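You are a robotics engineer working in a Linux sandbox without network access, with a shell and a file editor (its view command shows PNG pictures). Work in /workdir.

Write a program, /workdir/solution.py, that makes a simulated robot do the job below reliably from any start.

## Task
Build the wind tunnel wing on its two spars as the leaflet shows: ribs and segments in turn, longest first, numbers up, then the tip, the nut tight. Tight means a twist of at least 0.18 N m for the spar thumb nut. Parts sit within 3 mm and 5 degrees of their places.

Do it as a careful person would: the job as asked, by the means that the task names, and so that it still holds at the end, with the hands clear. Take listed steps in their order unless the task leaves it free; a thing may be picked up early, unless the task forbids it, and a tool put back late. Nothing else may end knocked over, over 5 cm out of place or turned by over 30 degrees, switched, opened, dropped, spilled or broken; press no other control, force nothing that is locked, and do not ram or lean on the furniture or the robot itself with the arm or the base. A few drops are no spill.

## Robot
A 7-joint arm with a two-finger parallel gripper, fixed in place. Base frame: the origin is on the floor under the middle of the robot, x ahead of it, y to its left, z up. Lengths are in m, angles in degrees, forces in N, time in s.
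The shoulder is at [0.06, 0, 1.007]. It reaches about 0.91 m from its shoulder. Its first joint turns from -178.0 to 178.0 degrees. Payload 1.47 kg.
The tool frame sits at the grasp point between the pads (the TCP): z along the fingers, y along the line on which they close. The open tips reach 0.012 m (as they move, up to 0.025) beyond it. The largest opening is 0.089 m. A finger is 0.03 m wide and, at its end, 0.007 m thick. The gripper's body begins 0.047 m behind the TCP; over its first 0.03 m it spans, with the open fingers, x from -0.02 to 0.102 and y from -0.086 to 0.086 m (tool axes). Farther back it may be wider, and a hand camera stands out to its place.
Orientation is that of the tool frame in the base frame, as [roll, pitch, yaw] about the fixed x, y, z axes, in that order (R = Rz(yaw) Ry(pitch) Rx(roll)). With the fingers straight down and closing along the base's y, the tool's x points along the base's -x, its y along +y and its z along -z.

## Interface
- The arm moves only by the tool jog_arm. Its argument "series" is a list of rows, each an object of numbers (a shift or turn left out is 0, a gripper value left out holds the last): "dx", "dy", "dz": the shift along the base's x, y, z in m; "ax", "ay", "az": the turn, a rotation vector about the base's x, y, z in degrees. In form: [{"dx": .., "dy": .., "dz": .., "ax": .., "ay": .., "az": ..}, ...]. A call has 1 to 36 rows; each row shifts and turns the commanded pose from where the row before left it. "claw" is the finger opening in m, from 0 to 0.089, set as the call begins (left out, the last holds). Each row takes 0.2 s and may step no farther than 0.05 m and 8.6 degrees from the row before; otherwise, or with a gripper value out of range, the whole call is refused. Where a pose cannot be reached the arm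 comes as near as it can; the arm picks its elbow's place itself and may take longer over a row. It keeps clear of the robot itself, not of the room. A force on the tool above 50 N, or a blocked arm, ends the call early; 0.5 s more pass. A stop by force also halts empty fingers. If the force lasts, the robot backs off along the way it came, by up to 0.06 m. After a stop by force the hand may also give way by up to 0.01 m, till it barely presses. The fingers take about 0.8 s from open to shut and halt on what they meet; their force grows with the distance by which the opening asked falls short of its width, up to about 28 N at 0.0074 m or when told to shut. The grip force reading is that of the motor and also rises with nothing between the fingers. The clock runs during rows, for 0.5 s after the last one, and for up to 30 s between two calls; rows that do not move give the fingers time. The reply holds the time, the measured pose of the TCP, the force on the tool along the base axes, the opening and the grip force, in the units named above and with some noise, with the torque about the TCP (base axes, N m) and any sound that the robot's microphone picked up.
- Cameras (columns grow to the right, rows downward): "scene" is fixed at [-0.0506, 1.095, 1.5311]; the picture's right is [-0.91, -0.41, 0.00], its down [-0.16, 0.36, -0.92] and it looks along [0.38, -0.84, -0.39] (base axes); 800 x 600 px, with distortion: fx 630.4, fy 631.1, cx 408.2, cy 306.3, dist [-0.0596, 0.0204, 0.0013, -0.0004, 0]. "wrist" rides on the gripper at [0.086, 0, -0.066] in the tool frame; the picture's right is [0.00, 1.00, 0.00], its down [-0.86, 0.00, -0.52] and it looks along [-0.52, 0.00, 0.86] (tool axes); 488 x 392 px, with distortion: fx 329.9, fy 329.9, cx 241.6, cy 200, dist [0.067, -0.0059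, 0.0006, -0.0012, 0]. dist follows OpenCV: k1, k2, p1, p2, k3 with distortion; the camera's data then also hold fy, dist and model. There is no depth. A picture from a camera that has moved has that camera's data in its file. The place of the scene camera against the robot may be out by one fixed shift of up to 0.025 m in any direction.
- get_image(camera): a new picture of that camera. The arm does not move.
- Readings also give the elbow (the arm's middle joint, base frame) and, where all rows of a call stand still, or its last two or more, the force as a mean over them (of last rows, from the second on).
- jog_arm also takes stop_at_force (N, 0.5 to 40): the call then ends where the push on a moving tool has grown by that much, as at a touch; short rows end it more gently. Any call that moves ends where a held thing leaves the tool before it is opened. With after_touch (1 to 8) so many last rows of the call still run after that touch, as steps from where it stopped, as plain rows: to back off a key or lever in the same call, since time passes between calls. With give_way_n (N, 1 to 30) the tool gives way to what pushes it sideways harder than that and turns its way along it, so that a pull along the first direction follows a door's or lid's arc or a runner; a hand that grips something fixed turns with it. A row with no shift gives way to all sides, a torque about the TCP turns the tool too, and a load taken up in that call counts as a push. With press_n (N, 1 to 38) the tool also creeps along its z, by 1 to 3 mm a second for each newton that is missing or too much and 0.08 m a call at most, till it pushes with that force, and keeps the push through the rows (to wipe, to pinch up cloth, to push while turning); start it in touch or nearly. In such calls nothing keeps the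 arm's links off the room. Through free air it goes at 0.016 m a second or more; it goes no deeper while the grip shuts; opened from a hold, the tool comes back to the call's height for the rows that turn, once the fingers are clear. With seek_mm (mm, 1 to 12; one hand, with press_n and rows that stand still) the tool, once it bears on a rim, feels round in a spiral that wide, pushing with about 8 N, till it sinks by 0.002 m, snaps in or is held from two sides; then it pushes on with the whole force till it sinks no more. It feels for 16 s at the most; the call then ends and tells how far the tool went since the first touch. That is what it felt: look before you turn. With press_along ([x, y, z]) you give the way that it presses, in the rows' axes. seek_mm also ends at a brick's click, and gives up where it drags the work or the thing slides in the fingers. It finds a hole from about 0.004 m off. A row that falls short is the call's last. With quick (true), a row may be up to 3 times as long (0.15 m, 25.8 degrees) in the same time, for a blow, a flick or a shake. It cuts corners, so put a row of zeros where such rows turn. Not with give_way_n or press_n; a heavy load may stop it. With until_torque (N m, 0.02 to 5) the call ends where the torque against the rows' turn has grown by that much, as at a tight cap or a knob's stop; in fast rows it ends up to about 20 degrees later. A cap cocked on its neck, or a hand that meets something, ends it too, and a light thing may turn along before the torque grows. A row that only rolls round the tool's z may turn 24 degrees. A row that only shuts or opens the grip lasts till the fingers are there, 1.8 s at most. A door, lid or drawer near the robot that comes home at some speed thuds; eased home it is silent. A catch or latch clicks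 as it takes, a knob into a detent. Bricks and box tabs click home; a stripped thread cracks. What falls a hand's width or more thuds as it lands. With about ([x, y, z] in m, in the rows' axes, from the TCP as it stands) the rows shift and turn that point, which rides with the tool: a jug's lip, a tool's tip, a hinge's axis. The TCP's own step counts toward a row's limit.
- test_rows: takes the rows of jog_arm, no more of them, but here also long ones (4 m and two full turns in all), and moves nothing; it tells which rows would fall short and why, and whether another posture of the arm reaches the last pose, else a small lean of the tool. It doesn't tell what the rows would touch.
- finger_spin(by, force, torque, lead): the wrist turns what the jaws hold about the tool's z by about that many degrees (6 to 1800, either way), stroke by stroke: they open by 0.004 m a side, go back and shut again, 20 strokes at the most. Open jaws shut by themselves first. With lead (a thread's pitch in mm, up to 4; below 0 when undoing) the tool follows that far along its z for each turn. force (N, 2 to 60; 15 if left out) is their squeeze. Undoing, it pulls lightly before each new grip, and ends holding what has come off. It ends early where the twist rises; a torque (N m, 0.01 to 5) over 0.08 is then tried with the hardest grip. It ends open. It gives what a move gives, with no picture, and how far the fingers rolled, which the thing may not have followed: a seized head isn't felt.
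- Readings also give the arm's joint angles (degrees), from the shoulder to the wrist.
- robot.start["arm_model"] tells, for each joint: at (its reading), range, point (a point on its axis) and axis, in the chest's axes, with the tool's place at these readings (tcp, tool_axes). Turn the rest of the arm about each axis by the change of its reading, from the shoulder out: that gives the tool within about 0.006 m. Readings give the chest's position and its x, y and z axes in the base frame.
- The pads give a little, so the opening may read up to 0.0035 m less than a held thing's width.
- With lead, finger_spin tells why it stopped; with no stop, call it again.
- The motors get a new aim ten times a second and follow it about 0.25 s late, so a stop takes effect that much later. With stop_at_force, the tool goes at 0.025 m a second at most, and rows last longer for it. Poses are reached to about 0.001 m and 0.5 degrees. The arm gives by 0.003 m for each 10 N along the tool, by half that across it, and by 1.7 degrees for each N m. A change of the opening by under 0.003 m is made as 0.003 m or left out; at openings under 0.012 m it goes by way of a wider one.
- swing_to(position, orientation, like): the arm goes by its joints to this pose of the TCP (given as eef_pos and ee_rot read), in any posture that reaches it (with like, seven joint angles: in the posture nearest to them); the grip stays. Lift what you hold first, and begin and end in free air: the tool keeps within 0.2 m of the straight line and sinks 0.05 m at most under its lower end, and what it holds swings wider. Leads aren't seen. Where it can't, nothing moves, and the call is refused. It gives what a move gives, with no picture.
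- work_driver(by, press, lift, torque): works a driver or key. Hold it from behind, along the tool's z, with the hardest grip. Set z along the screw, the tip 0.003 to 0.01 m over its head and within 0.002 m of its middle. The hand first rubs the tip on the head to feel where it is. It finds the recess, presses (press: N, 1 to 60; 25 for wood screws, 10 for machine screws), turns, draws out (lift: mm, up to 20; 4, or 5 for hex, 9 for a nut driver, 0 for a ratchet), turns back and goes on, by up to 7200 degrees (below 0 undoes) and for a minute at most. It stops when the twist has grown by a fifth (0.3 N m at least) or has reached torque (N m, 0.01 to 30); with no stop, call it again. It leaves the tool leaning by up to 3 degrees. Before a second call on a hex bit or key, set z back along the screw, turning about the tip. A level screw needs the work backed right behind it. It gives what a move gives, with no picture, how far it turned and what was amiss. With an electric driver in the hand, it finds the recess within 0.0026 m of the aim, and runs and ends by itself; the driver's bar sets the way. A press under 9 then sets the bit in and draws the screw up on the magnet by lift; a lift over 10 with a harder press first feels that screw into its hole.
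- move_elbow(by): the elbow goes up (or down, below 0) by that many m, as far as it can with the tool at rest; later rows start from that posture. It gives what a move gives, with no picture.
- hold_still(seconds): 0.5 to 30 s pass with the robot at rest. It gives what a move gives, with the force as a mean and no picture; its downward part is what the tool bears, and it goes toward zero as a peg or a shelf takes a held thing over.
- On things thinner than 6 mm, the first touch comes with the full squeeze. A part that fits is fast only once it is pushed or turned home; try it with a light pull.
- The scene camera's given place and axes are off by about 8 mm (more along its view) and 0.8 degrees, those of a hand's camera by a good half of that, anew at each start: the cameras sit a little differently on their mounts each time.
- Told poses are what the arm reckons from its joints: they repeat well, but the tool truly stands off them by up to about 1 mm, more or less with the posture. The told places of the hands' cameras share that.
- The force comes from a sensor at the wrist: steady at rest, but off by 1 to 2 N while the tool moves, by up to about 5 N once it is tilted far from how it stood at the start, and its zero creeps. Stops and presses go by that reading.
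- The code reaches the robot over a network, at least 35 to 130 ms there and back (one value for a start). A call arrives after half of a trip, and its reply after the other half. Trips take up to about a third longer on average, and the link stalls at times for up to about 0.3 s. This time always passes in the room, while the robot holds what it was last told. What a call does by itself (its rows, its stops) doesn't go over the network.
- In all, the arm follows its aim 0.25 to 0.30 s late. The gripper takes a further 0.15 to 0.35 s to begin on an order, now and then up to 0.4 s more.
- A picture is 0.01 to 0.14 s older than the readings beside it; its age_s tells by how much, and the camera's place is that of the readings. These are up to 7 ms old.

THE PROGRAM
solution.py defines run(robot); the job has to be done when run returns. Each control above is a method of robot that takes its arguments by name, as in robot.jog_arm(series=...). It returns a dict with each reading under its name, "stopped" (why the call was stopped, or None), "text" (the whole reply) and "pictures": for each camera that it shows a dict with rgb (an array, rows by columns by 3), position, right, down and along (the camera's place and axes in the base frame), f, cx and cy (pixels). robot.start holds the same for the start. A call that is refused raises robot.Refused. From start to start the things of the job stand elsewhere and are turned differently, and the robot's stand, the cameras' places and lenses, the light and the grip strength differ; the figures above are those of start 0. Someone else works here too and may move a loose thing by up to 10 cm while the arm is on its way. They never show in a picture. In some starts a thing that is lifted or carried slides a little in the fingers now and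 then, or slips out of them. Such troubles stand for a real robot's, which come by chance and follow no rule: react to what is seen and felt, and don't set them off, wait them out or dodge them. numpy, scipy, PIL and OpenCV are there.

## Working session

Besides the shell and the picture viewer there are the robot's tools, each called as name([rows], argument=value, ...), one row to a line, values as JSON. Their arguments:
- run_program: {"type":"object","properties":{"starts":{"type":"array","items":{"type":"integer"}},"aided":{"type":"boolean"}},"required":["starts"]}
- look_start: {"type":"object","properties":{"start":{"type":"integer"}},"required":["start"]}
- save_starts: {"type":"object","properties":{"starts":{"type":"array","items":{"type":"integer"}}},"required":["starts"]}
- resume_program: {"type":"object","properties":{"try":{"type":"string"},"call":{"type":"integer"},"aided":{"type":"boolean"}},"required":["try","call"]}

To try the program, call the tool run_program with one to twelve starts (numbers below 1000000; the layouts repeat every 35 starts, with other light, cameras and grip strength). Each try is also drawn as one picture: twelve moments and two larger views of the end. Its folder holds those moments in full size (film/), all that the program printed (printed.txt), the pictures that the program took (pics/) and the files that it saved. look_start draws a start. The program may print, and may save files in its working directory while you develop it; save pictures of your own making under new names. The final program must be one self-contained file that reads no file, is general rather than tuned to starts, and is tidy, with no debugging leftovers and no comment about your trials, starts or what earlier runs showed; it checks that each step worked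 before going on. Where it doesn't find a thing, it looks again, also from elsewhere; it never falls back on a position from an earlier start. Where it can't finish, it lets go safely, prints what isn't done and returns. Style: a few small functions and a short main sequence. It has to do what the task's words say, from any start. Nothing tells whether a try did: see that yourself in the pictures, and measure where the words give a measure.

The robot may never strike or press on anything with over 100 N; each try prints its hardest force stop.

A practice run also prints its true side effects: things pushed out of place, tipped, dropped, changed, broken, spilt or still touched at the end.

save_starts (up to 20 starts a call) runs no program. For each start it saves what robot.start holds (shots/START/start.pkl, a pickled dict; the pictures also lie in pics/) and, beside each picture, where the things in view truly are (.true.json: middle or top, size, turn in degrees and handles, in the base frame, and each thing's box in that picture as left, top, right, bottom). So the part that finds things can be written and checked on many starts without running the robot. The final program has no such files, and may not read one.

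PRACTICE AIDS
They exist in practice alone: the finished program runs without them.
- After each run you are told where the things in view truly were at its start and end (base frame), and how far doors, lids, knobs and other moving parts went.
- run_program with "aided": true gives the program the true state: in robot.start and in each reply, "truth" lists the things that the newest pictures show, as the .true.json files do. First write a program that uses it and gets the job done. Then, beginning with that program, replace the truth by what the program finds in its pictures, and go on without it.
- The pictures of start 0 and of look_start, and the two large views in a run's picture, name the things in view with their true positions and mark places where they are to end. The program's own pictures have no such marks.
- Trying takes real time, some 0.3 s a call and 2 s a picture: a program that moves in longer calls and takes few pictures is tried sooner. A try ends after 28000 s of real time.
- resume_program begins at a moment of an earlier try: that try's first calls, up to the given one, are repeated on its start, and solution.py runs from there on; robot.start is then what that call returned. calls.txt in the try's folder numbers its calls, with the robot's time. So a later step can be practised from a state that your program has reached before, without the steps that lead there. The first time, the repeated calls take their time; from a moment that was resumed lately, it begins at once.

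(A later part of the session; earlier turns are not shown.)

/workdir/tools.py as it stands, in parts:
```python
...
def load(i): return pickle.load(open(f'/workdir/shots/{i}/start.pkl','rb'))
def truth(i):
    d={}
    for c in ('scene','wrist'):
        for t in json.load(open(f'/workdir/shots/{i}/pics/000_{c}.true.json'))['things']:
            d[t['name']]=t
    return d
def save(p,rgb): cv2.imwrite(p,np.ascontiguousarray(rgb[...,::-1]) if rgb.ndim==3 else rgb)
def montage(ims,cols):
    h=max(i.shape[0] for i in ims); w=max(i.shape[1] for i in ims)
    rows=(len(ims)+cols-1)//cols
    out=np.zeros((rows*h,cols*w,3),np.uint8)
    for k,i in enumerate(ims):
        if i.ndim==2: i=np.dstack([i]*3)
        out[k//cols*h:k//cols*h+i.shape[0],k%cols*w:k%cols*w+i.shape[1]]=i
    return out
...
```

run_program(starts=[0])

```text
start 0: the program ran to its end; ended at 79 s after 54 calls; force stops 0; side effects: none; picture: runs/005_start0/film.png
truly, at the start (base frame, m): first wing rib middle [0.607, 0.303, 0.746], turned -2.0 degrees; first wing segment middle [0.543, -0.254, 0.74], turned -77.0 degrees; second wing rib middle [0.611, 0.42, 0.746], turned -2.0 degrees; second wing segment middle [0.74, -0.109, 0.741], turned 166.0 degrees; third wing rib middle [0.6, 0.126, 0.746], turned -2.0 degrees; third wing segment middle [0.747, -0.189, 0.74], turned -6.0 degrees; fourth wing rib middle [0.605, 0.244, 0.746], turned -2.0 degrees; fourth wing segment middle [0.646, -0.382, 0.74], turned -1.0 degrees; fifth wing rib middle [0.598, 0.067, 0.746], turned -2.0 degrees; fifth wing segment middle [0.56, -0.012, 0.741], turned 21.0 degrees; sixth wing rib middle [0.602, 0.185, 0.746], turned -2.0 degrees; sixth wing segment middle [0.632, -0.265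, 0.74], turned 97.0 degrees; seventh wing rib middle [0.609, 0.361, 0.746], turned -2.0 degrees; seventh wing segment middle [0.778, -0.312, 0.74], turned -80.0 degrees; wing tip middle [0.479, 0.17, 0.736], turned -107.0 degrees; spar thumb nut middle [0.487, -0.097, 0.737], turned -109.0 degrees
truly, at the end (base frame, m): first wing rib middle [0.607, 0.303, 0.746], turned -2.0 degrees; first wing segment middle [0.543, -0.254, 0.74], turned -77.0 degrees; second wing rib middle [0.611, 0.42, 0.746], turned -2.0 degrees; second wing segment middle [0.74, -0.109, 0.741], turned 166.0 degrees; third wing rib middle [0.6, 0.126, 0.746], turned -2.0 degrees; third wing segment middle [0.747, -0.189, 0.74], turned -6.0 degrees; fourth wing rib middle [0.604, 0.244, 0.746], turned -2.0 degrees; fourth wing segment middle [0.646, -0.382, 0.74], turned -1.0 degrees; fifth wing rib middle [0.598, 0.067, 0.746], turned -2.0 degrees; fifth wing segment middle [0.56, -0.012, 0.741], turned 21.0 degrees; sixth wing rib middle [0.602, 0.185, 0.746], turned -2.0 degrees; sixth wing segment middle [0.632, -0.265, 0.74], turned 97.0 degrees; seventh wing rib middle [0.609, 0.361, 0.746], turned -2.0 degrees; seventh wing segment middle [0.778, -0.312, 0.74], turned -80.0 degrees; wing tip middle [0.479, 0.17, 0.736], turned -107.0 degrees; spar thumb nut middle [0.487, -0.097, 0.737], turned -109.0 degrees
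last pose)', 'would fall short': 'row 1 (row 1: joint 7 at its end (1 is at the shoulder); short by 0.03 m and 0.0 degrees; another posture of the arm reaches the last pose)', 'pictures': {}}
go [0.73  0.2   0.975] -> [0.5787, 0.2283, 0.9791] [179.9, 0.2, -120.7] None [-0.1, 0.2, 0.1] [-22.1, 87.8, 121.7, 85.3, -90.2, 121.6, -175.5] []
r 0.5667191367864685
{'stopped': None, 'text': 'would fall short: row 1 (row 1: joint 7 at its end (1 is at the shoulder); short by 0.009 m and 0.0 degrees; another posture of the arm reaches the last pose)', 'would fall short': 'row 1 (row 1: joint 7 at its end (1 is at the shoulder); short by 0.009 m and 0.0 degrees; another posture of the arm reaches the last pose)', 'pictures': {}}
go [0.74  0.2   0.975] -> [0.5803, 0.2268, 0.9784] [179.9, 0.1, -121.2] None [-0.6, 0.0, 0.2] [-23.3, 85.9, 119.4, 85.2, -87.9, 119.5, -175.3] []
r 0.5675828838152186
{'stopped': None, 'text': 'would fall short: row 1 (row 1: joint 7 at its end (1 is at the shoulder); short by 0.009 m and 0.0 degrees; another posture of the arm reaches the last pose)', 'would fall short': 'row 1 (row 1: joint 7 at its end (1 is at the shoulder); short by 0.009 m and 0.0 degrees; another posture of the arm reaches the last pose)', 'pictures': {}}
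go [0.75  0.2   0.975] -> [0.5814, 0.2264, 0.9772] [179.9, 0.2, -121.2] None [-0.1, 0.0, 0.2] [-23.3, 86.0, 119.3, 85.1, -88.0, 119.3, -175.5] []
r 0.5684319836180931
{'stopped': None, 'text': 'would fall short: row 1 (row 1: joint 7 at its end (1 is at the shoulder); short by 0.009 m and 0.0 degrees; another posture of the arm reaches the last pose)', 'would fall short': 'row 1 (row 1: joint 7 at its end (1 is at the shoulder); short by 0.009 m and 0.0 degrees; another posture of the arm reaches the last pose)', 'pictures': {}}
go [0.76  0.2   0.975] -> [0.5827, 0.2262, 0.9775] [179.6, -0.3, -121.6] None [-0.4, 0.2, 0.2] [-22.9, 85.6, 119.1, 84.1, -87.8, 119.6, -175.4] []
r 0.5695451957483268
{'stopped': None, 'text': 'would fall short: row 1 (row 1: joint 7 at its end (1 is at the shoulder); short by 0.019 m and 0.0 degrees; another posture of the arm reaches the last pose)', 'would fall short': 'row 1 (row 1: joint 7 at its end (1 is at the shoulder); short by 0.019 m and 0.0 degrees; another posture of the arm reaches the last pose)', 'pictures': {}}
go [0.78  0.2   0.975] -> [0.5831, 0.225, 0.9763] [179.6, -0.3, -121.7] None [-0.1, 0.2, 0.2] [-23.1, 85.8, 119.0, 84.2, -87.9, 119.5, -175.4] []
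r 0.5694370992480204
```

```bash
cd /workdir; cut -c1-260 runs/005_start0/printed.txt | head -34; python3 -c "
from tools import *
import glob
fs=sorted(glob.glob('runs/005_start0/pics/*scene.png'))
ims=[cv2.imread(f)[...,::-1] for f in fs[1:]]
save('tmp/m1.png',montage([cv2.resize(i[100:480,220:560],None,fx=2.8,fy=2.8,interpolation=cv2.INTER_CUBIC) for i in ims],2))
"
```

```text
go [0.3  0.45 1.2 ] -> [0.2998, 0.4504, 1.1986] [-179.9, 0.0, 180.0] None [0.1, 0.5, -0.1] [70.0, 15.3, -11.1, 58.8, 3.0, 106.2, -119.8] []
go [0.2  0.55 1.22] -> [0.237, 0.5125, 1.2111] [179.6, 0.2, -164.7] None [0.4, 0.7, -0.4] [71.5, 40.8, -4.3, 13.5, 3.5, 125.3, -124.9] []
go [0.2  0.55 1.22] -> [0.2375, 0.5121, 1.2113] [179.8, 0.1, 105.0] None [-0.2, 0.1, 0.0] [75.7, 34.3, -14.7, 26.3, 9.2, 120.0, -36.9] []
go [0.45 0.3  1.  ] -> [0.4871, 0.2625, 0.9912] [179.8, 0.1, 171.1] None [0.1, 0.1, -0.1] [55.8, 5.6, -25.4, 106.9, 2.7, 67.9, -141.6] []
go [0.5   0.32  0.765] -> [0.5371, 0.282, 0.7563] [179.9, 0.1, 171.1] None [-0.6, 0.3, 0.6] [51.1, 35.7, -22.2, 107.8, 20.0, 40.2, -153.9] []
0.089 ['t: 17.0', 'eef_pos: [0.5367, 0.2823, 0.7472]'] stopped in row 11: the force on the tool changed by as much as was asked; the commanded pose now lies on the row's line, as far along as the tool got [0.5367, 0.2823, 0.7472] [-0.2, 0.1, 0.2] 0.0888
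go [0.5   0.32  0.765] -> [0.5, 0.3206, 0.765] [179.8, 0.2, 171.1] None [-0.3, 0.0, 0.0] [56.2, 32.7, -21.4, 110.6, 18.0, 39.7, -147.2] []
go [0.5   0.32  0.765] -> [0.5002, 0.3204, 0.765] [179.8, 0.1, 171.1] None [-0.2, 0.0, 0.3] [56.2, 32.7, -21.4, 110.6, 18.1, 39.7, -147.3] []
0.06 ['t: 26.0', 'eef_pos: [0.5001, 0.3204, 0.7511]'] stopped in row 16: the force on the tool changed by as much as was asked; the commanded pose now lies on the row's line, as far along as the tool got [0.5002, 0.3205, 0.7511] [0.0, 0.1, 0.2] 0.06
go [0.5   0.32  0.765] -> [0.4999, 0.3192, 0.7651] [179.8, 0.2, 171.1] None [-0.4, 0.2, -0.2] [55.6, 32.5, -20.9, 110.9, 17.6, 39.5, -147.1] []
go [0.5   0.32  0.765] -> [0.4998, 0.3202, 0.7652] [179.8, 0.1, 171.1] None [-0.2, 0.2, 0.1] [55.7, 32.5, -20.9, 110.8, 17.6, 39.5, -146.9] []
0.05 ['t: 34.3', 'eef_pos: [0.4999, 0.32, 0.7531]'] stopped in row 15: the force on the tool changed by as much as was asked; the commanded pose now lies on the row's line, as far along as the tool got [0.4999, 0.32, 0.7531] [-0.4, 0.3, 0.2] 0.0499
go [0.5   0.32  0.765] -> [0.5001, 0.3193, 0.7646] [179.8, 0.2, 171.1] None [0.0, 0.3, -0.1] [55.2, 32.4, -20.4, 110.9, 17.2, 39.3, -146.8] []
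go [0.5   0.32  0.765] -> [0.5002, 0.3195, 0.7648] [179.8, 0.2, 171.1] None [0.0, 0.2, 0.1] [55.2, 32.4, -20.4, 110.9, 17.2, 39.4, -146.8] []
0.04 ['t: 42.3', 'eef_pos: [0.5, 0.3195, 0.754]'] stopped in row 13: the force on the tool changed by as much as was asked; the commanded pose now lies on the row's line, as far along as the tool got [0.5, 0.3196, 0.7541] [-0.1, 0.0, 0.2] 0.0401
go [0.5   0.32  0.765] -> [0.5, 0.3196, 0.7647] [179.8, 0.2, 171.1] None [-0.1, -0.1, -0.4] [54.8, 32.4, -20.0, 110.9, 16.8, 39.3, -146.5] []
go [0.5   0.32  0.765] -> [0.5002, 0.3198, 0.7649] [179.8, 0.2, 171.1] None [-0.1, -0.2, -0.4] [54.8, 32.4, -20.0, 110.8, 16.8, 39.3, -146.5] []
0.03 ['t: 50.2', 'eef_pos: [0.5003, 0.3197, 0.7549]'] stopped in row 12: the force on the tool changed by as much as was asked; the commanded pose now lies on the row's line, as far along as the tool got [0.5003, 0.3198, 0.7549] [-0.2, -0.1, -0.1] 0.03
go [0.5   0.32  0.765] -> [0.4999, 0.3197, 0.7646] [179.8, 0.2, 171.1] None [0.0, 0.1, -0.4] [54.5, 32.4, -19.6, 110.9, 16.5, 39.2, -146.3] []
go [0.5   0.32  0.765] -> [0.4999, 0.3198, 0.7645] [179.8, 0.2, 171.1] None [-0.1, 0.1, -0.3] [54.5, 32.4, -19.6, 110.9, 16.5, 39.2, -146.3] []
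0.02 ['t: 58.0', 'eef_pos: [0.4997, 0.3206, 0.755]'] stopped in row 11: the force on the tool changed by as much as was asked; the commanded pose now lies on the row's line, as far along as the tool got [0.4997, 0.3206, 0.755] [-0.3, -0.1, 0.8] 0.0199
go [0.5   0.32  0.765] -> [0.5001, 0.32, 0.765] [179.8, 0.2, 171.1] None [0.0, 0.2, 0.0] [54.2, 32.3, -19.3, 110.8, 16.2, 39.2, -146.1] []
go [0.5   0.32  0.765] -> [0.4997, 0.3195, 0.7655] [179.8, 0.2, 171.1] None [0.1, 0.1, -0.2] [54.2, 32.1, -19.3, 110.9, 16.2, 39.2, -146.1] []
0.0 ['t: 66.2', 'eef_pos: [0.4999, 0.3199, 0.7543]'] stopped in row 13: the force on the tool changed by as much as was asked; the commanded pose now lies on the row's line, as far along as the tool got [0.4999, 0.3199, 0.7543] [-0.3, 0.3, 0.4] 0.0
go [0.5   0.32  0.765] -> [0.4997, 0.3195, 0.7643] [179.8, 0.2, 171.1] None [-0.4, 0.2, -0.4] [53.8, 32.2, -18.9, 111.0, 15.9, 39.1, -145.9] []
go [0.6  0.2  1.05] -> [0.5752, 0.2291, 0.9809] [179.9, 0.2, -120.6] None [-0.2, 0.0, -0.2] [-24.8, 83.1, 116.7, 85.9, -84.2, 116.8, -175.2] []
{'stopped': None, 'text': 'would fall short: row 1, 2, 3, 4 (row 1: joint 7 at its end (1 is at the shoulder); short by 0.027 m and 0.0 degrees; another posture of the arm reaches the last pose)', 'would fall short': 'row 1, 2, 3, 4 (row 1: joint 7 at its end 
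go [0.7   0.2   0.975] -> [0.5787, 0.2282, 0.9792] [179.9, 0.2, -120.7] None [-0.1, 0.2, 0.1] [-22.1, 87.8, 121.7, 85.3, -90.2, 121.6, -175.5] []
r 0.5666788596727427
{'stopped': None, 'text': 'would fall short: row 1 (row 1: joint 7 at its end (1 is at the shoulder); short by 0.03 m and 0.0 degrees; another posture of the arm reaches the last pose)', 'would fall short': 'row 1 (row 1: joint 7 at its end (1 is at the should
go [0.73  0.2   0.975] -> [0.5787, 0.2283, 0.9791] [179.9, 0.2, -120.7] None [-0.1, 0.2, 0.1] [-22.1, 87.8, 121.7, 85.3, -90.2, 121.6, -175.5] []
r 0.5667191367864685
{'stopped': None, 'text': 'would fall short: row 1 (row 1: joint 7 at its end (1 is at the shoulder); short by 0.009 m and 0.0 degrees; another posture of the arm reaches the last pose)', 'would fall short': 'row 1 (row 1: joint 7 at its end (1 is at the shoul
go [0.74  0.2   0.975] -> [0.5803, 0.2268, 0.9784] [179.9, 0.1, -121.2] None [-0.6, 0.0, 0.2] [-23.3, 85.9, 119.4, 85.2, -87.9, 119.5, -175.3] []
```

View /workdir/tmp/m1.png

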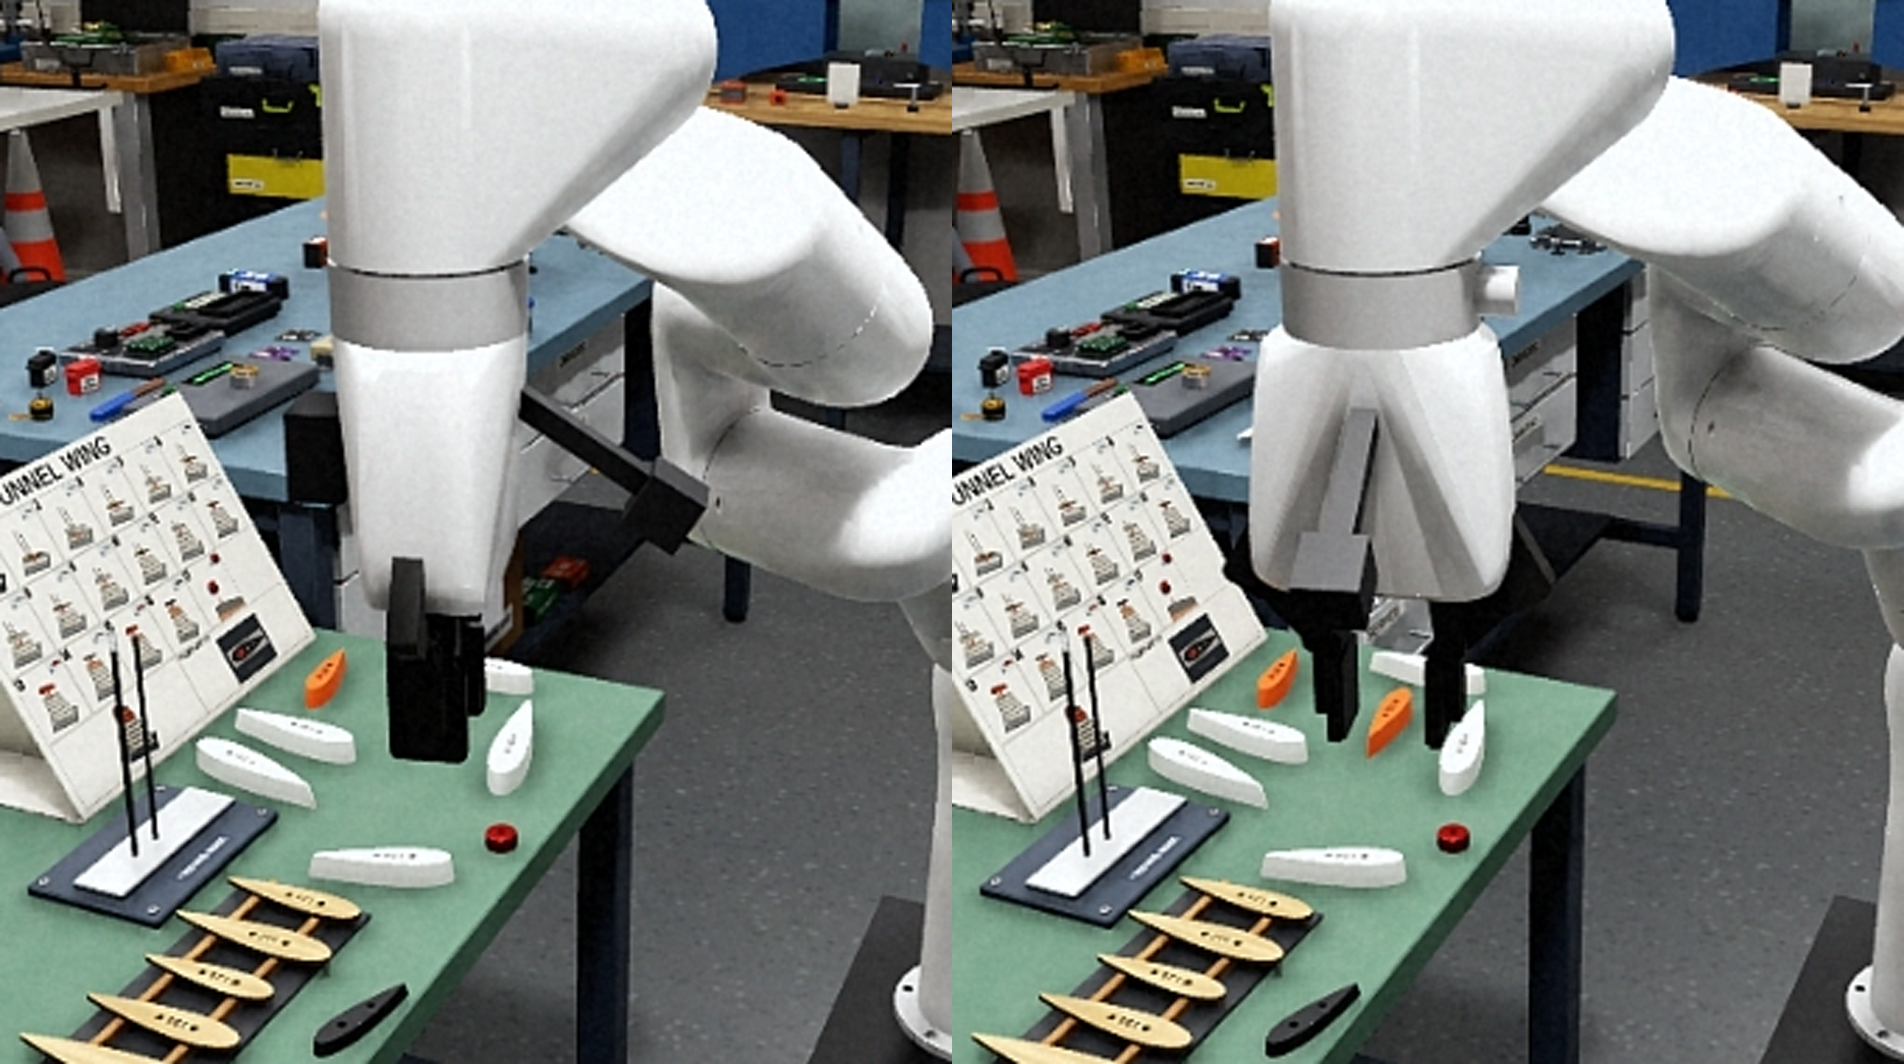

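```bash
cd /workdir; cat > common.py <<'E'
import numpy as np, cv2, pickle
from scipy.spatial.transform import Rotation as Rot
from scipy.optimize import least_squares
np.set_printoptions(precision=4,suppress=True,linewidth=200)
def rot_of(r): return Rot.from_euler('xyz', r['ee_rot'], degrees=True)
def down(yaw=0, tilt=0, lean=0):
    """tool down; camera on -x side for yaw 0; tilt>0: wrist towards camera side; lean>0: wrist toward the part's -y"""
    return Rot.from_euler('ZXY',[yaw,lean,180-tilt],degrees=True)
CAM=np.array([0.086,0,-0.066]); LOOK=np.array([-0.5173,0,0.8558])
def tipd(w): return np.sqrt(0.055**2-(w/2-0.009)**2)-0.030
class Arm:
    def __init__(s, robot):
        s.r=robot; s.last=robot.start; s.n=0
        s.sync()
        s.model=robot.start.get('arm_model'); s.chest=np.array(robot.start['chest position'])
    def sync(s):
        s.p=np.array(s.last['eef_pos']); s.R=rot_of(s.last)
    def fk(s,q):
        m=s.model; p=np.array(m['tcp']); R=Rot.from_matrix(np.array(m['tool_axes']).T)
        for a,c,d in reversed(list(zip(m['axis'],m['point'],q-np.array(m['at'])))):
            T=Rot.from_rotvec(np.array(a)*d,degrees=True); p=T.apply(p-c)+c; R=T*R
        return p+s.chest,R
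    def ik(s,p,R):
        az=np.degrees(np.arctan2(p[1],p[0]-0.06)); x=R.apply([1,0,0])
        q7=(az-np.degrees(np.arctan2(x[1],x[0]))+180)%360-180
        def f(q):
            P,Q=s.fk(q); return np.r_[(P-p)*1000,(Q*R.inv()).as_rotvec()*300,q[2]*0.01]
        lim=np.array(s.model['range'])
        r=least_squares(f,[az,30,0,80,0,70,np.clip(q7,-160,160)],bounds=(lim[:,0]+8,lim[:,1]-8))
        return r.x,r.cost
    def swing(s,p,R):
        q,c=s.ik(np.array(p),R)
        s.last=s.r.swing_to(position=list(map(float,p)),orientation=R.as_euler('xyz',degrees=True).tolist(),like=q.tolist())
        s.p=np.array(p,float); s.R=R
        s.log('swing %s %.2f'%(q.round(),c),p)
    def log(s,w,p):
        l=s.last
        print(w,np.round(p,4),'err',np.round((l['eef_pos']-s.p)*1000,1),np.round((rot_of(l)*s.R.inv()).as_rotvec(degrees=True),1),(l['stopped'] or '')[:40],'F',l['contact_force'],'T',l['wrist_torque'],'op',l['opening'],l['grasp_force'],'q',np.round(l['joint angles']),'t',l['t'])
    def rows(s,p,R,step=0.04,turn=8):
        d=np.array(p)-s.p; a=(R*s.R.inv()).as_rotvec(degrees=True)
        n=int(max(1,np.ceil(np.linalg.norm(d)/step),np.ceil(np.linalg.norm(a)/turn)))
        return [dict(zip(('dx','dy','dz','ax','ay','az'),map(float,np.r_[d,a]/n)))]*n
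    def go(s,p,R=None,step=0.04,still=0,**k):
        R=s.R if R is None else R
        rows=s.rows(p,R,step)+[{}]*still
        for i in range(0,len(rows),36):
            s.last=s.r.jog_arm(series=rows[i:i+36],**k)
            if s.last['stopped']: break
        s.p=np.array(p,float); s.R=R
        s.log('go',p)
        if s.last['stopped'] or np.linalg.norm(s.last['eef_pos']-s.p)>0.003:
            print('   ',s.last['text'].split('\n')[0][:200] if not s.last['stopped'] else '',[k for k in s.last if k not in s.r.start]); s.sync()
        return s.last
    def snap(s,cam='wrist'):
        s.last=s.r.hold_still(seconds=0.5)
        r=s.r.get_image(camera=cam)
        pickle.dump((r['pictures'][cam],{k:v for k,v in s.last.items() if k!='pictures'},r.get('truth')),open(f'snap{s.n:03d}.pkl','wb')); s.n+=1
        return r
def aim(X,d,R): return np.array(X)-R.apply(CAM+d*LOOK)
E
cat common.py > solution.py; cat >> solution.py <<'E'
def run(robot):
    a=Arm(robot)
    T={t['name']:t for t in robot.start['truth']}
    c=np.array(T['fourth wing rib']['centre'])
    a.swing([0.42,0.15,1.12],down(0))
    for yaw,tilt,d in ((0,-15,0.2),(0,15,0.22),(-45,0,0.2),(-90,-10,0.2),(-135,-10,0.2),(-180,-10,0.2),(-270,-10,0.2)):
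        R=down(yaw,tilt); a.go(aim(c,d,R),R); a.snap()
    a.go([0.42,0.1,1.08],down(-180))
    a.go([0.42,0.0,1.08],down(-90))
    S=np.array([0.65,-0.06,0.94])
    R=down(-90,12)
    for off in ([0,0.016,0.04],[-0.04,0.016,0.04],[0.04,0.016,0.04],[0,0.06,0.0],[-0.04,0.06,0.0],[0.04,0.06,0.0]):
        a.go(S+off+[0,0,0.02],R); a.snap()
    a.go([0.55,0.0,1.02],down(-10,12))
    a.go([0.60,-0.05,0.96],down(0,12)); a.snap()
    a.go([0.5,-0.1,1.02],down(-100,0))
    a.go([0.5,-0.1,1.02],down(-200,0))
    a.go([0.5,-0.1,1.02],down(-300,0))
    for n in ('first wing segment','seventh wing segment','wing tip','spar thumb nut'):
        c=np.array(T[n]['centre'])
        for yaw,tilt in ((20,-15),(90,-10)):
            R=down(yaw,tilt); a.go(aim(c,0.19,R),R); a.snap()
E
```

```text
(no output)
```

run_program(starts=[2], aided=true)

```text
start 2: the program ran to its end; ended at 95 s after 73 calls; force stops 0; side effects: none; picture: runs/006_start2/film.png
truly, at the start (base frame, m): first wing rib middle [0.491, 0.188, 0.746], turned 0.0 degrees; first wing segment middle [0.39, -0.137, 0.74], turned 86.0 degrees; second wing rib middle [0.49, 0.306, 0.746], turned 0.0 degrees; second wing segment middle [0.572, -0.458, 0.741], turned -179.0 degrees; third wing rib middle [0.492, 0.011, 0.746], turned 0.0 degrees; third wing segment middle [0.481, -0.363, 0.74], turned 21.0 degrees; fourth wing rib middle [0.491, 0.129, 0.746], turned 0.0 degrees; fourth wing segment middle [0.479, -0.523, 0.74], turned 1.0 degrees; fifth wing rib middle [0.492, -0.048, 0.746], turned 0.0 degrees; fifth wing segment middle [0.613, -0.258, 0.74], turned -6.0 degrees; sixth wing rib middle [0.491, 0.07, 0.746], turned 0.0 degrees; sixth wing segment middle [0.528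, -0.18, 0.74], turned 5.0 degrees; seventh wing rib middle [0.49, 0.247, 0.746], turned 0.0 degrees; seventh wing segment middle [0.44, -0.287, 0.74], turned 10.0 degrees; wing tip middle [0.607, -0.353, 0.736], turned -117.0 degrees; spar thumb nut middle [0.437, -0.45, 0.737], turned 65.0 degrees
truly, at the end (base frame, m): first wing rib middle [0.491, 0.188, 0.746], turned 0.0 degrees; first wing segment middle [0.39, -0.137, 0.74], turned 86.0 degrees; second wing rib middle [0.49, 0.306, 0.746], turned 0.0 degrees; second wing segment middle [0.572, -0.458, 0.741], turned -179.0 degrees; third wing rib middle [0.492, 0.011, 0.746], turned 0.0 degrees; third wing segment middle [0.481, -0.363, 0.74], turned 21.0 degrees; fourth wing rib middle [0.491, 0.129, 0.746], turned 0.0 degrees; fourth wing segment middle [0.479, -0.523, 0.74], turned 1.0 degrees; fifth wing rib middle [0.492, -0.048, 0.746], turned 0.0 degrees; fifth wing segment middle [0.613, -0.258, 0.74], turned -6.0 degrees; sixth wing rib middle [0.491, 0.07, 0.746], turned 0.0 degrees; sixth wing segment middle [0.528, -0.18, 0.74], turned 5.0 degrees; seventh wing rib middle [0.49, 0.247, 0.746], turned 0.0 degrees; seventh wing segment middle [0.44, -0.287, 0.74], turned 10.0 degrees; wing tip middle [0.607, -0.353, 0.736], turned -117.0 degrees; spar thumb nut middle [0.437, -0.45, 0.737], turned 65.0 degrees
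 31. -44.  86.  10.  70. -95.] t 43.8
go [0.61 0.   0.96] err [1.2 1.6 0.6] [ 0.3 -0.  -0.2]  F [-0.3, 0.1, -0.1] T [-0.03, -0.02, 0.0] op 0.0889 0.0 q [ 44.  22. -46.  98.   5.  67. -92.] t 46.0
go [0.69 0.   0.96] err [1.2 0.5 1. ] [ 0.3  0.1 -0.2]  F [-0.2, 0.2, 0.2] T [-0.04, -0.03, 0.01] op 0.0889 0.1 q [ 31.  40. -42.  71.  14.  76. -97.] t 48.3
go [0.55 0.   1.02] err [1.4 1.4 0.1] [-0.2  0.1  0.2]  F [0.0, 0.2, -0.4] T [-0.03, -0.02, -0.02] op 0.0889 0.1 q [  40.   -8.  -37.  118.   -9.   57. -163.] t 52.3
go [ 0.6  -0.05  0.96] err [1.6 1.1 0.5] [-0.2  0.3  0.1]  F [0.1, -0.1, 0.1] T [0.0, 0.0, -0.02] op 0.0889 0.1 q [ 103.  -55.  -83.  109.  -62.   75. -147.] t 54.9
go [ 0.5  -0.1   1.02] err [1.6 1.8 0.6] [ 0.2 -0.  -0.1]  F [0.1, 0.4, -0.2] T [-0.05, 0.02, 0.0] op 0.0889 0.0 q [ 80. -36. -74. 111. -35.  82. -65.] t 59.5
go [ 0.5  -0.1   1.02] err [1.6 1.4 0.9] [-0.1 -0.1 -0.2]  F [-0.2, 0.0, -0.1] T [-0.02, -0.02, 0.01] op 0.0889 0.1 q [ 62. -15. -68. 113. -15.  73.  19.] t 62.7
go [ 0.5  -0.1   1.02] err [1.5 1.8 0.7] [-0.2 -0.1  0. ]  F [-0.3, 0.0, -0.2] T [0.0, -0.03, 0.01] op 0.0889 0.1 q [ 44.  -9. -54. 114.  -8.  72. 114.] t 65.9
go [ 0.4023 -0.1325  0.8365] err [0.9 0.9 0.3] [-0.2  0.1 -0. ]  F [-0.4, 0.1, -0.4] T [-0.04, -0.01, 0.0] op 0.0889 0.1 q [ 35.   2. -51. 137.  -9.  54. 150.] t 67.8
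go [ 0.39   -0.1323  0.8373] err [1.2 1.8 0.6] [-0.2 -0.2  0.2]  F [0.0, 0.0, 0.0] T [-0.01, 0.0, 0.02] op 0.0889 0.0 q [ 37. -18. -56. 152. -38.  42. 101.] t 71.4
go [ 0.4523 -0.2825  0.8365] err [ 1.7  1.8 -0.3] [-0.   0.3 -0.1]  F [0.4, -0.1, -0.2] T [-0.01, 0.06, 0.01] op 0.0889 0.0 q [ 20.  32. -57. 114.  17.  58. 116.] t 75.0
go [ 0.44   -0.2823  0.8373] err [0.7 1.1 0.8] [-0.4 -0.   0.2]  F [-0.3, 0.0, -0.1] T [-0.02, -0.04, 0.0] op 0.0889 0.1 q [ 16.  13. -50. 132.   2.  34.  55.] t 78.6
go [ 0.6193 -0.3485  0.8325] err [0.5 1.5 0.4] [-0.   0.1 -0.1]  F [-0.6, 0.4, -0.1] T [-0.09, -0.07, 0.01] op 0.0889 0.1 q [ -9.  65. -43.  50.  26.  85. 120.] t 82.3
go [ 0.607  -0.3483  0.8333] err [0.3 0.5 1.2] [-0.2 -0.1 -0.1]  F [0.0, -0.1, -0.4] T [-0.02, 0.0, 0.0] op 0.0889 0.0 q [ -4.  44. -35.  85.  19.  52.  50.] t 85.9
go [ 0.4493 -0.4455  0.8335] err [1.2 1.4 1.1] [ 0.1  0.1 -0. ]  F [0.2, 0.3, -0.2] T [-0.07, 0.05, 0.01] op 0.0889 0.1 q [ -7.  49. -52.  87.  25.  66. 100.] t 89.7
go [ 0.437  -0.4453  0.8343] err [0.7 1.1 0.3] [-0.2  0.1 -0.1]  F [-0.1, -0.1, -0.1] T [0.0, -0.01, 0.01] op 0.0889 0.1 q [-14.  31. -38. 108.  18.  40.  31.] t 93.3
```

```bash
cd /workdir; cut -c1-200 runs/006_start2/printed.txt | head -14; cat >> tools.py <<'E'
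import glob
def snaps(run): return [pickle.load(open(f,'rb')) for f in sorted(glob.glob(f'/workdir/runs/{run}/snap*.pkl'))]
np.set_printoptions(precision=4,suppress=True,linewidth=200)
E
python3 -c "
from tools import *
S=snaps('006_start2')
save('tmp/m1.png',montage([s[0]['rgb'] for s in S],5))
import json
for i in range(35):
    t=truth(i)
    if any(v['tilt'] for v in t.values()): print(i,'tilt')
"
```

```text
swing [  23.  -16.   -0.  109.    0.   88. -157.] 0.00 [0.42 0.15 1.12] err [-0.4 -0.4 -0.2] [-0.1 -0.1 -0.2]  F [-0.1, -0.1, 0.0] T [0.0, -0.01, 0.01] op 0.0889 0.1 q [  23.  -16.   -0.  109.   -0.  
go [0.5014 0.129  0.8521] err [1.  0.1 0.2] [-0.1 -0.1  0. ]  F [0.3, 0.1, 0.6] T [-0.03, 0.03, -0.01] op 0.0889 0.0 q [  19.   17.   -4.  113.    5.   64. -169.] t 8.8
go [0.4325 0.129  0.8569] err [ 0.1  0.8 -0.3] [ 0.1 -0.1 -0.2]  F [0.2, 0.3, -0.1] T [-0.02, 0.01, -0.02] op 0.0889 0.0 q [  21.  -11.   -0.  154.  -13.   23. -148.] t 11.4
go [0.4787 0.1413 0.8512] err [ 0.2  0.8 -0.8] [-0.1  0.  -0.2]  F [-0.2, -0.1, -0.2] T [0.0, -0.02, 0.01] op 0.0889 0.1 q [  19.    5.    0.  132.   -0.   43. -116.] t 14.4
go [0.491  0.1279 0.8526] err [ 0.3  0.4 -0.8] [ 0.1  0.2 -0.5]  F [0.1, -0.1, -0.1] T [0.01, 0.05, 0.01] op 0.0889 0.0 q [ 16.   5.  -3. 133.  15.  41. -88.] t 17.4
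go [0.4902 0.1282 0.8526] err [ 0.4  1.5 -1.1] [ 0.2  0.2 -0. ]  F [0.2, 0.0, -0.1] T [0.0, 0.02, 0.0] op 0.0889 0.1 q [ 18.   2.  -3. 139.  10.  32. -38.] t 20.3
go [0.4899 0.129  0.8526] err [ 0.5  1.2 -0.6] [ 0.   0.  -0.1]  F [0.2, 0.3, -0.3] T [-0.03, 0.01, -0.01] op 0.0889 0.0 q [ 20.   1.  -2. 140.  -6.  30.  23.] t 23.3
go [0.491  0.1301 0.8526] err [ 0.6  0.9 -0.7] [-0.1  0.3 -0.1]  F [0.2, 0.2, -0.2] T [-0.04, 0.03, 0.01] op 0.0889 0.0 q [ 24.   8.  -4. 127. -12.  49. 119.] t 27.5
go [0.42 0.1  1.08] err [0.8 0.4 0.3] [-0.   0.1  0.2]  F [0.2, 0.2, -0.2] T [-0.03, 0.04, 0.01] op 0.0889 0.1 q [ 32. -21. -14. 118.  -5.  82.  20.] t 31.7
go [0.42 0.   1.08] err [0.9 1.3 0. ] [ 0.1 -0.  -0. ]  F [0.0, -0.2, -0.1] T [0.01, 0.0, 0.01] op 0.0889 0.0 q [ 44. -29. -33. 120. -15.  84. -75.] t 34.7
go [ 0.65  -0.044  1.   ] err [ 0.9  1.4 -0.2] [ 0.3  0.2 -0.1]  F [0.2, 0.6, -0.7] T [-0.11, 0.04, 0.0] op 0.0889 0.1 q [ 33.  30. -45.  81.   9.  75. -99.] t 36.9
go [ 0.61  -0.044  1.   ] err [1.1 1.7 0.2] [ 0.3 -0.  -0.1]  F [0.1, 0.2, -0.3] T [-0.05, 0.05, 0.0] op 0.0889 0.0 q [ 40.  20. -47.  94.   3.  71. -96.] t 39.1
go [ 0.69  -0.044  1.   ] err [1.4 1.3 1. ] [ 0.2  0.2 -0.2]  F [0.5, 0.1, -0.1] T [-0.03, 0.06, 0.0] op 0.0889 0.1 q [  25.   39.  -41.   66.   13.   81. -100.] t 41.4
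go [0.65 0.   0.96] err [0.9 1.  0. ] [ 0.3 -0.  -0.2]  F [0.0, 0.1, -0.2] T [-0.02, 0.0, 0.0] op 0.0889 0.0 q [ 38.  31. -44.  86.  10.  70. -95.] t 43.8
```

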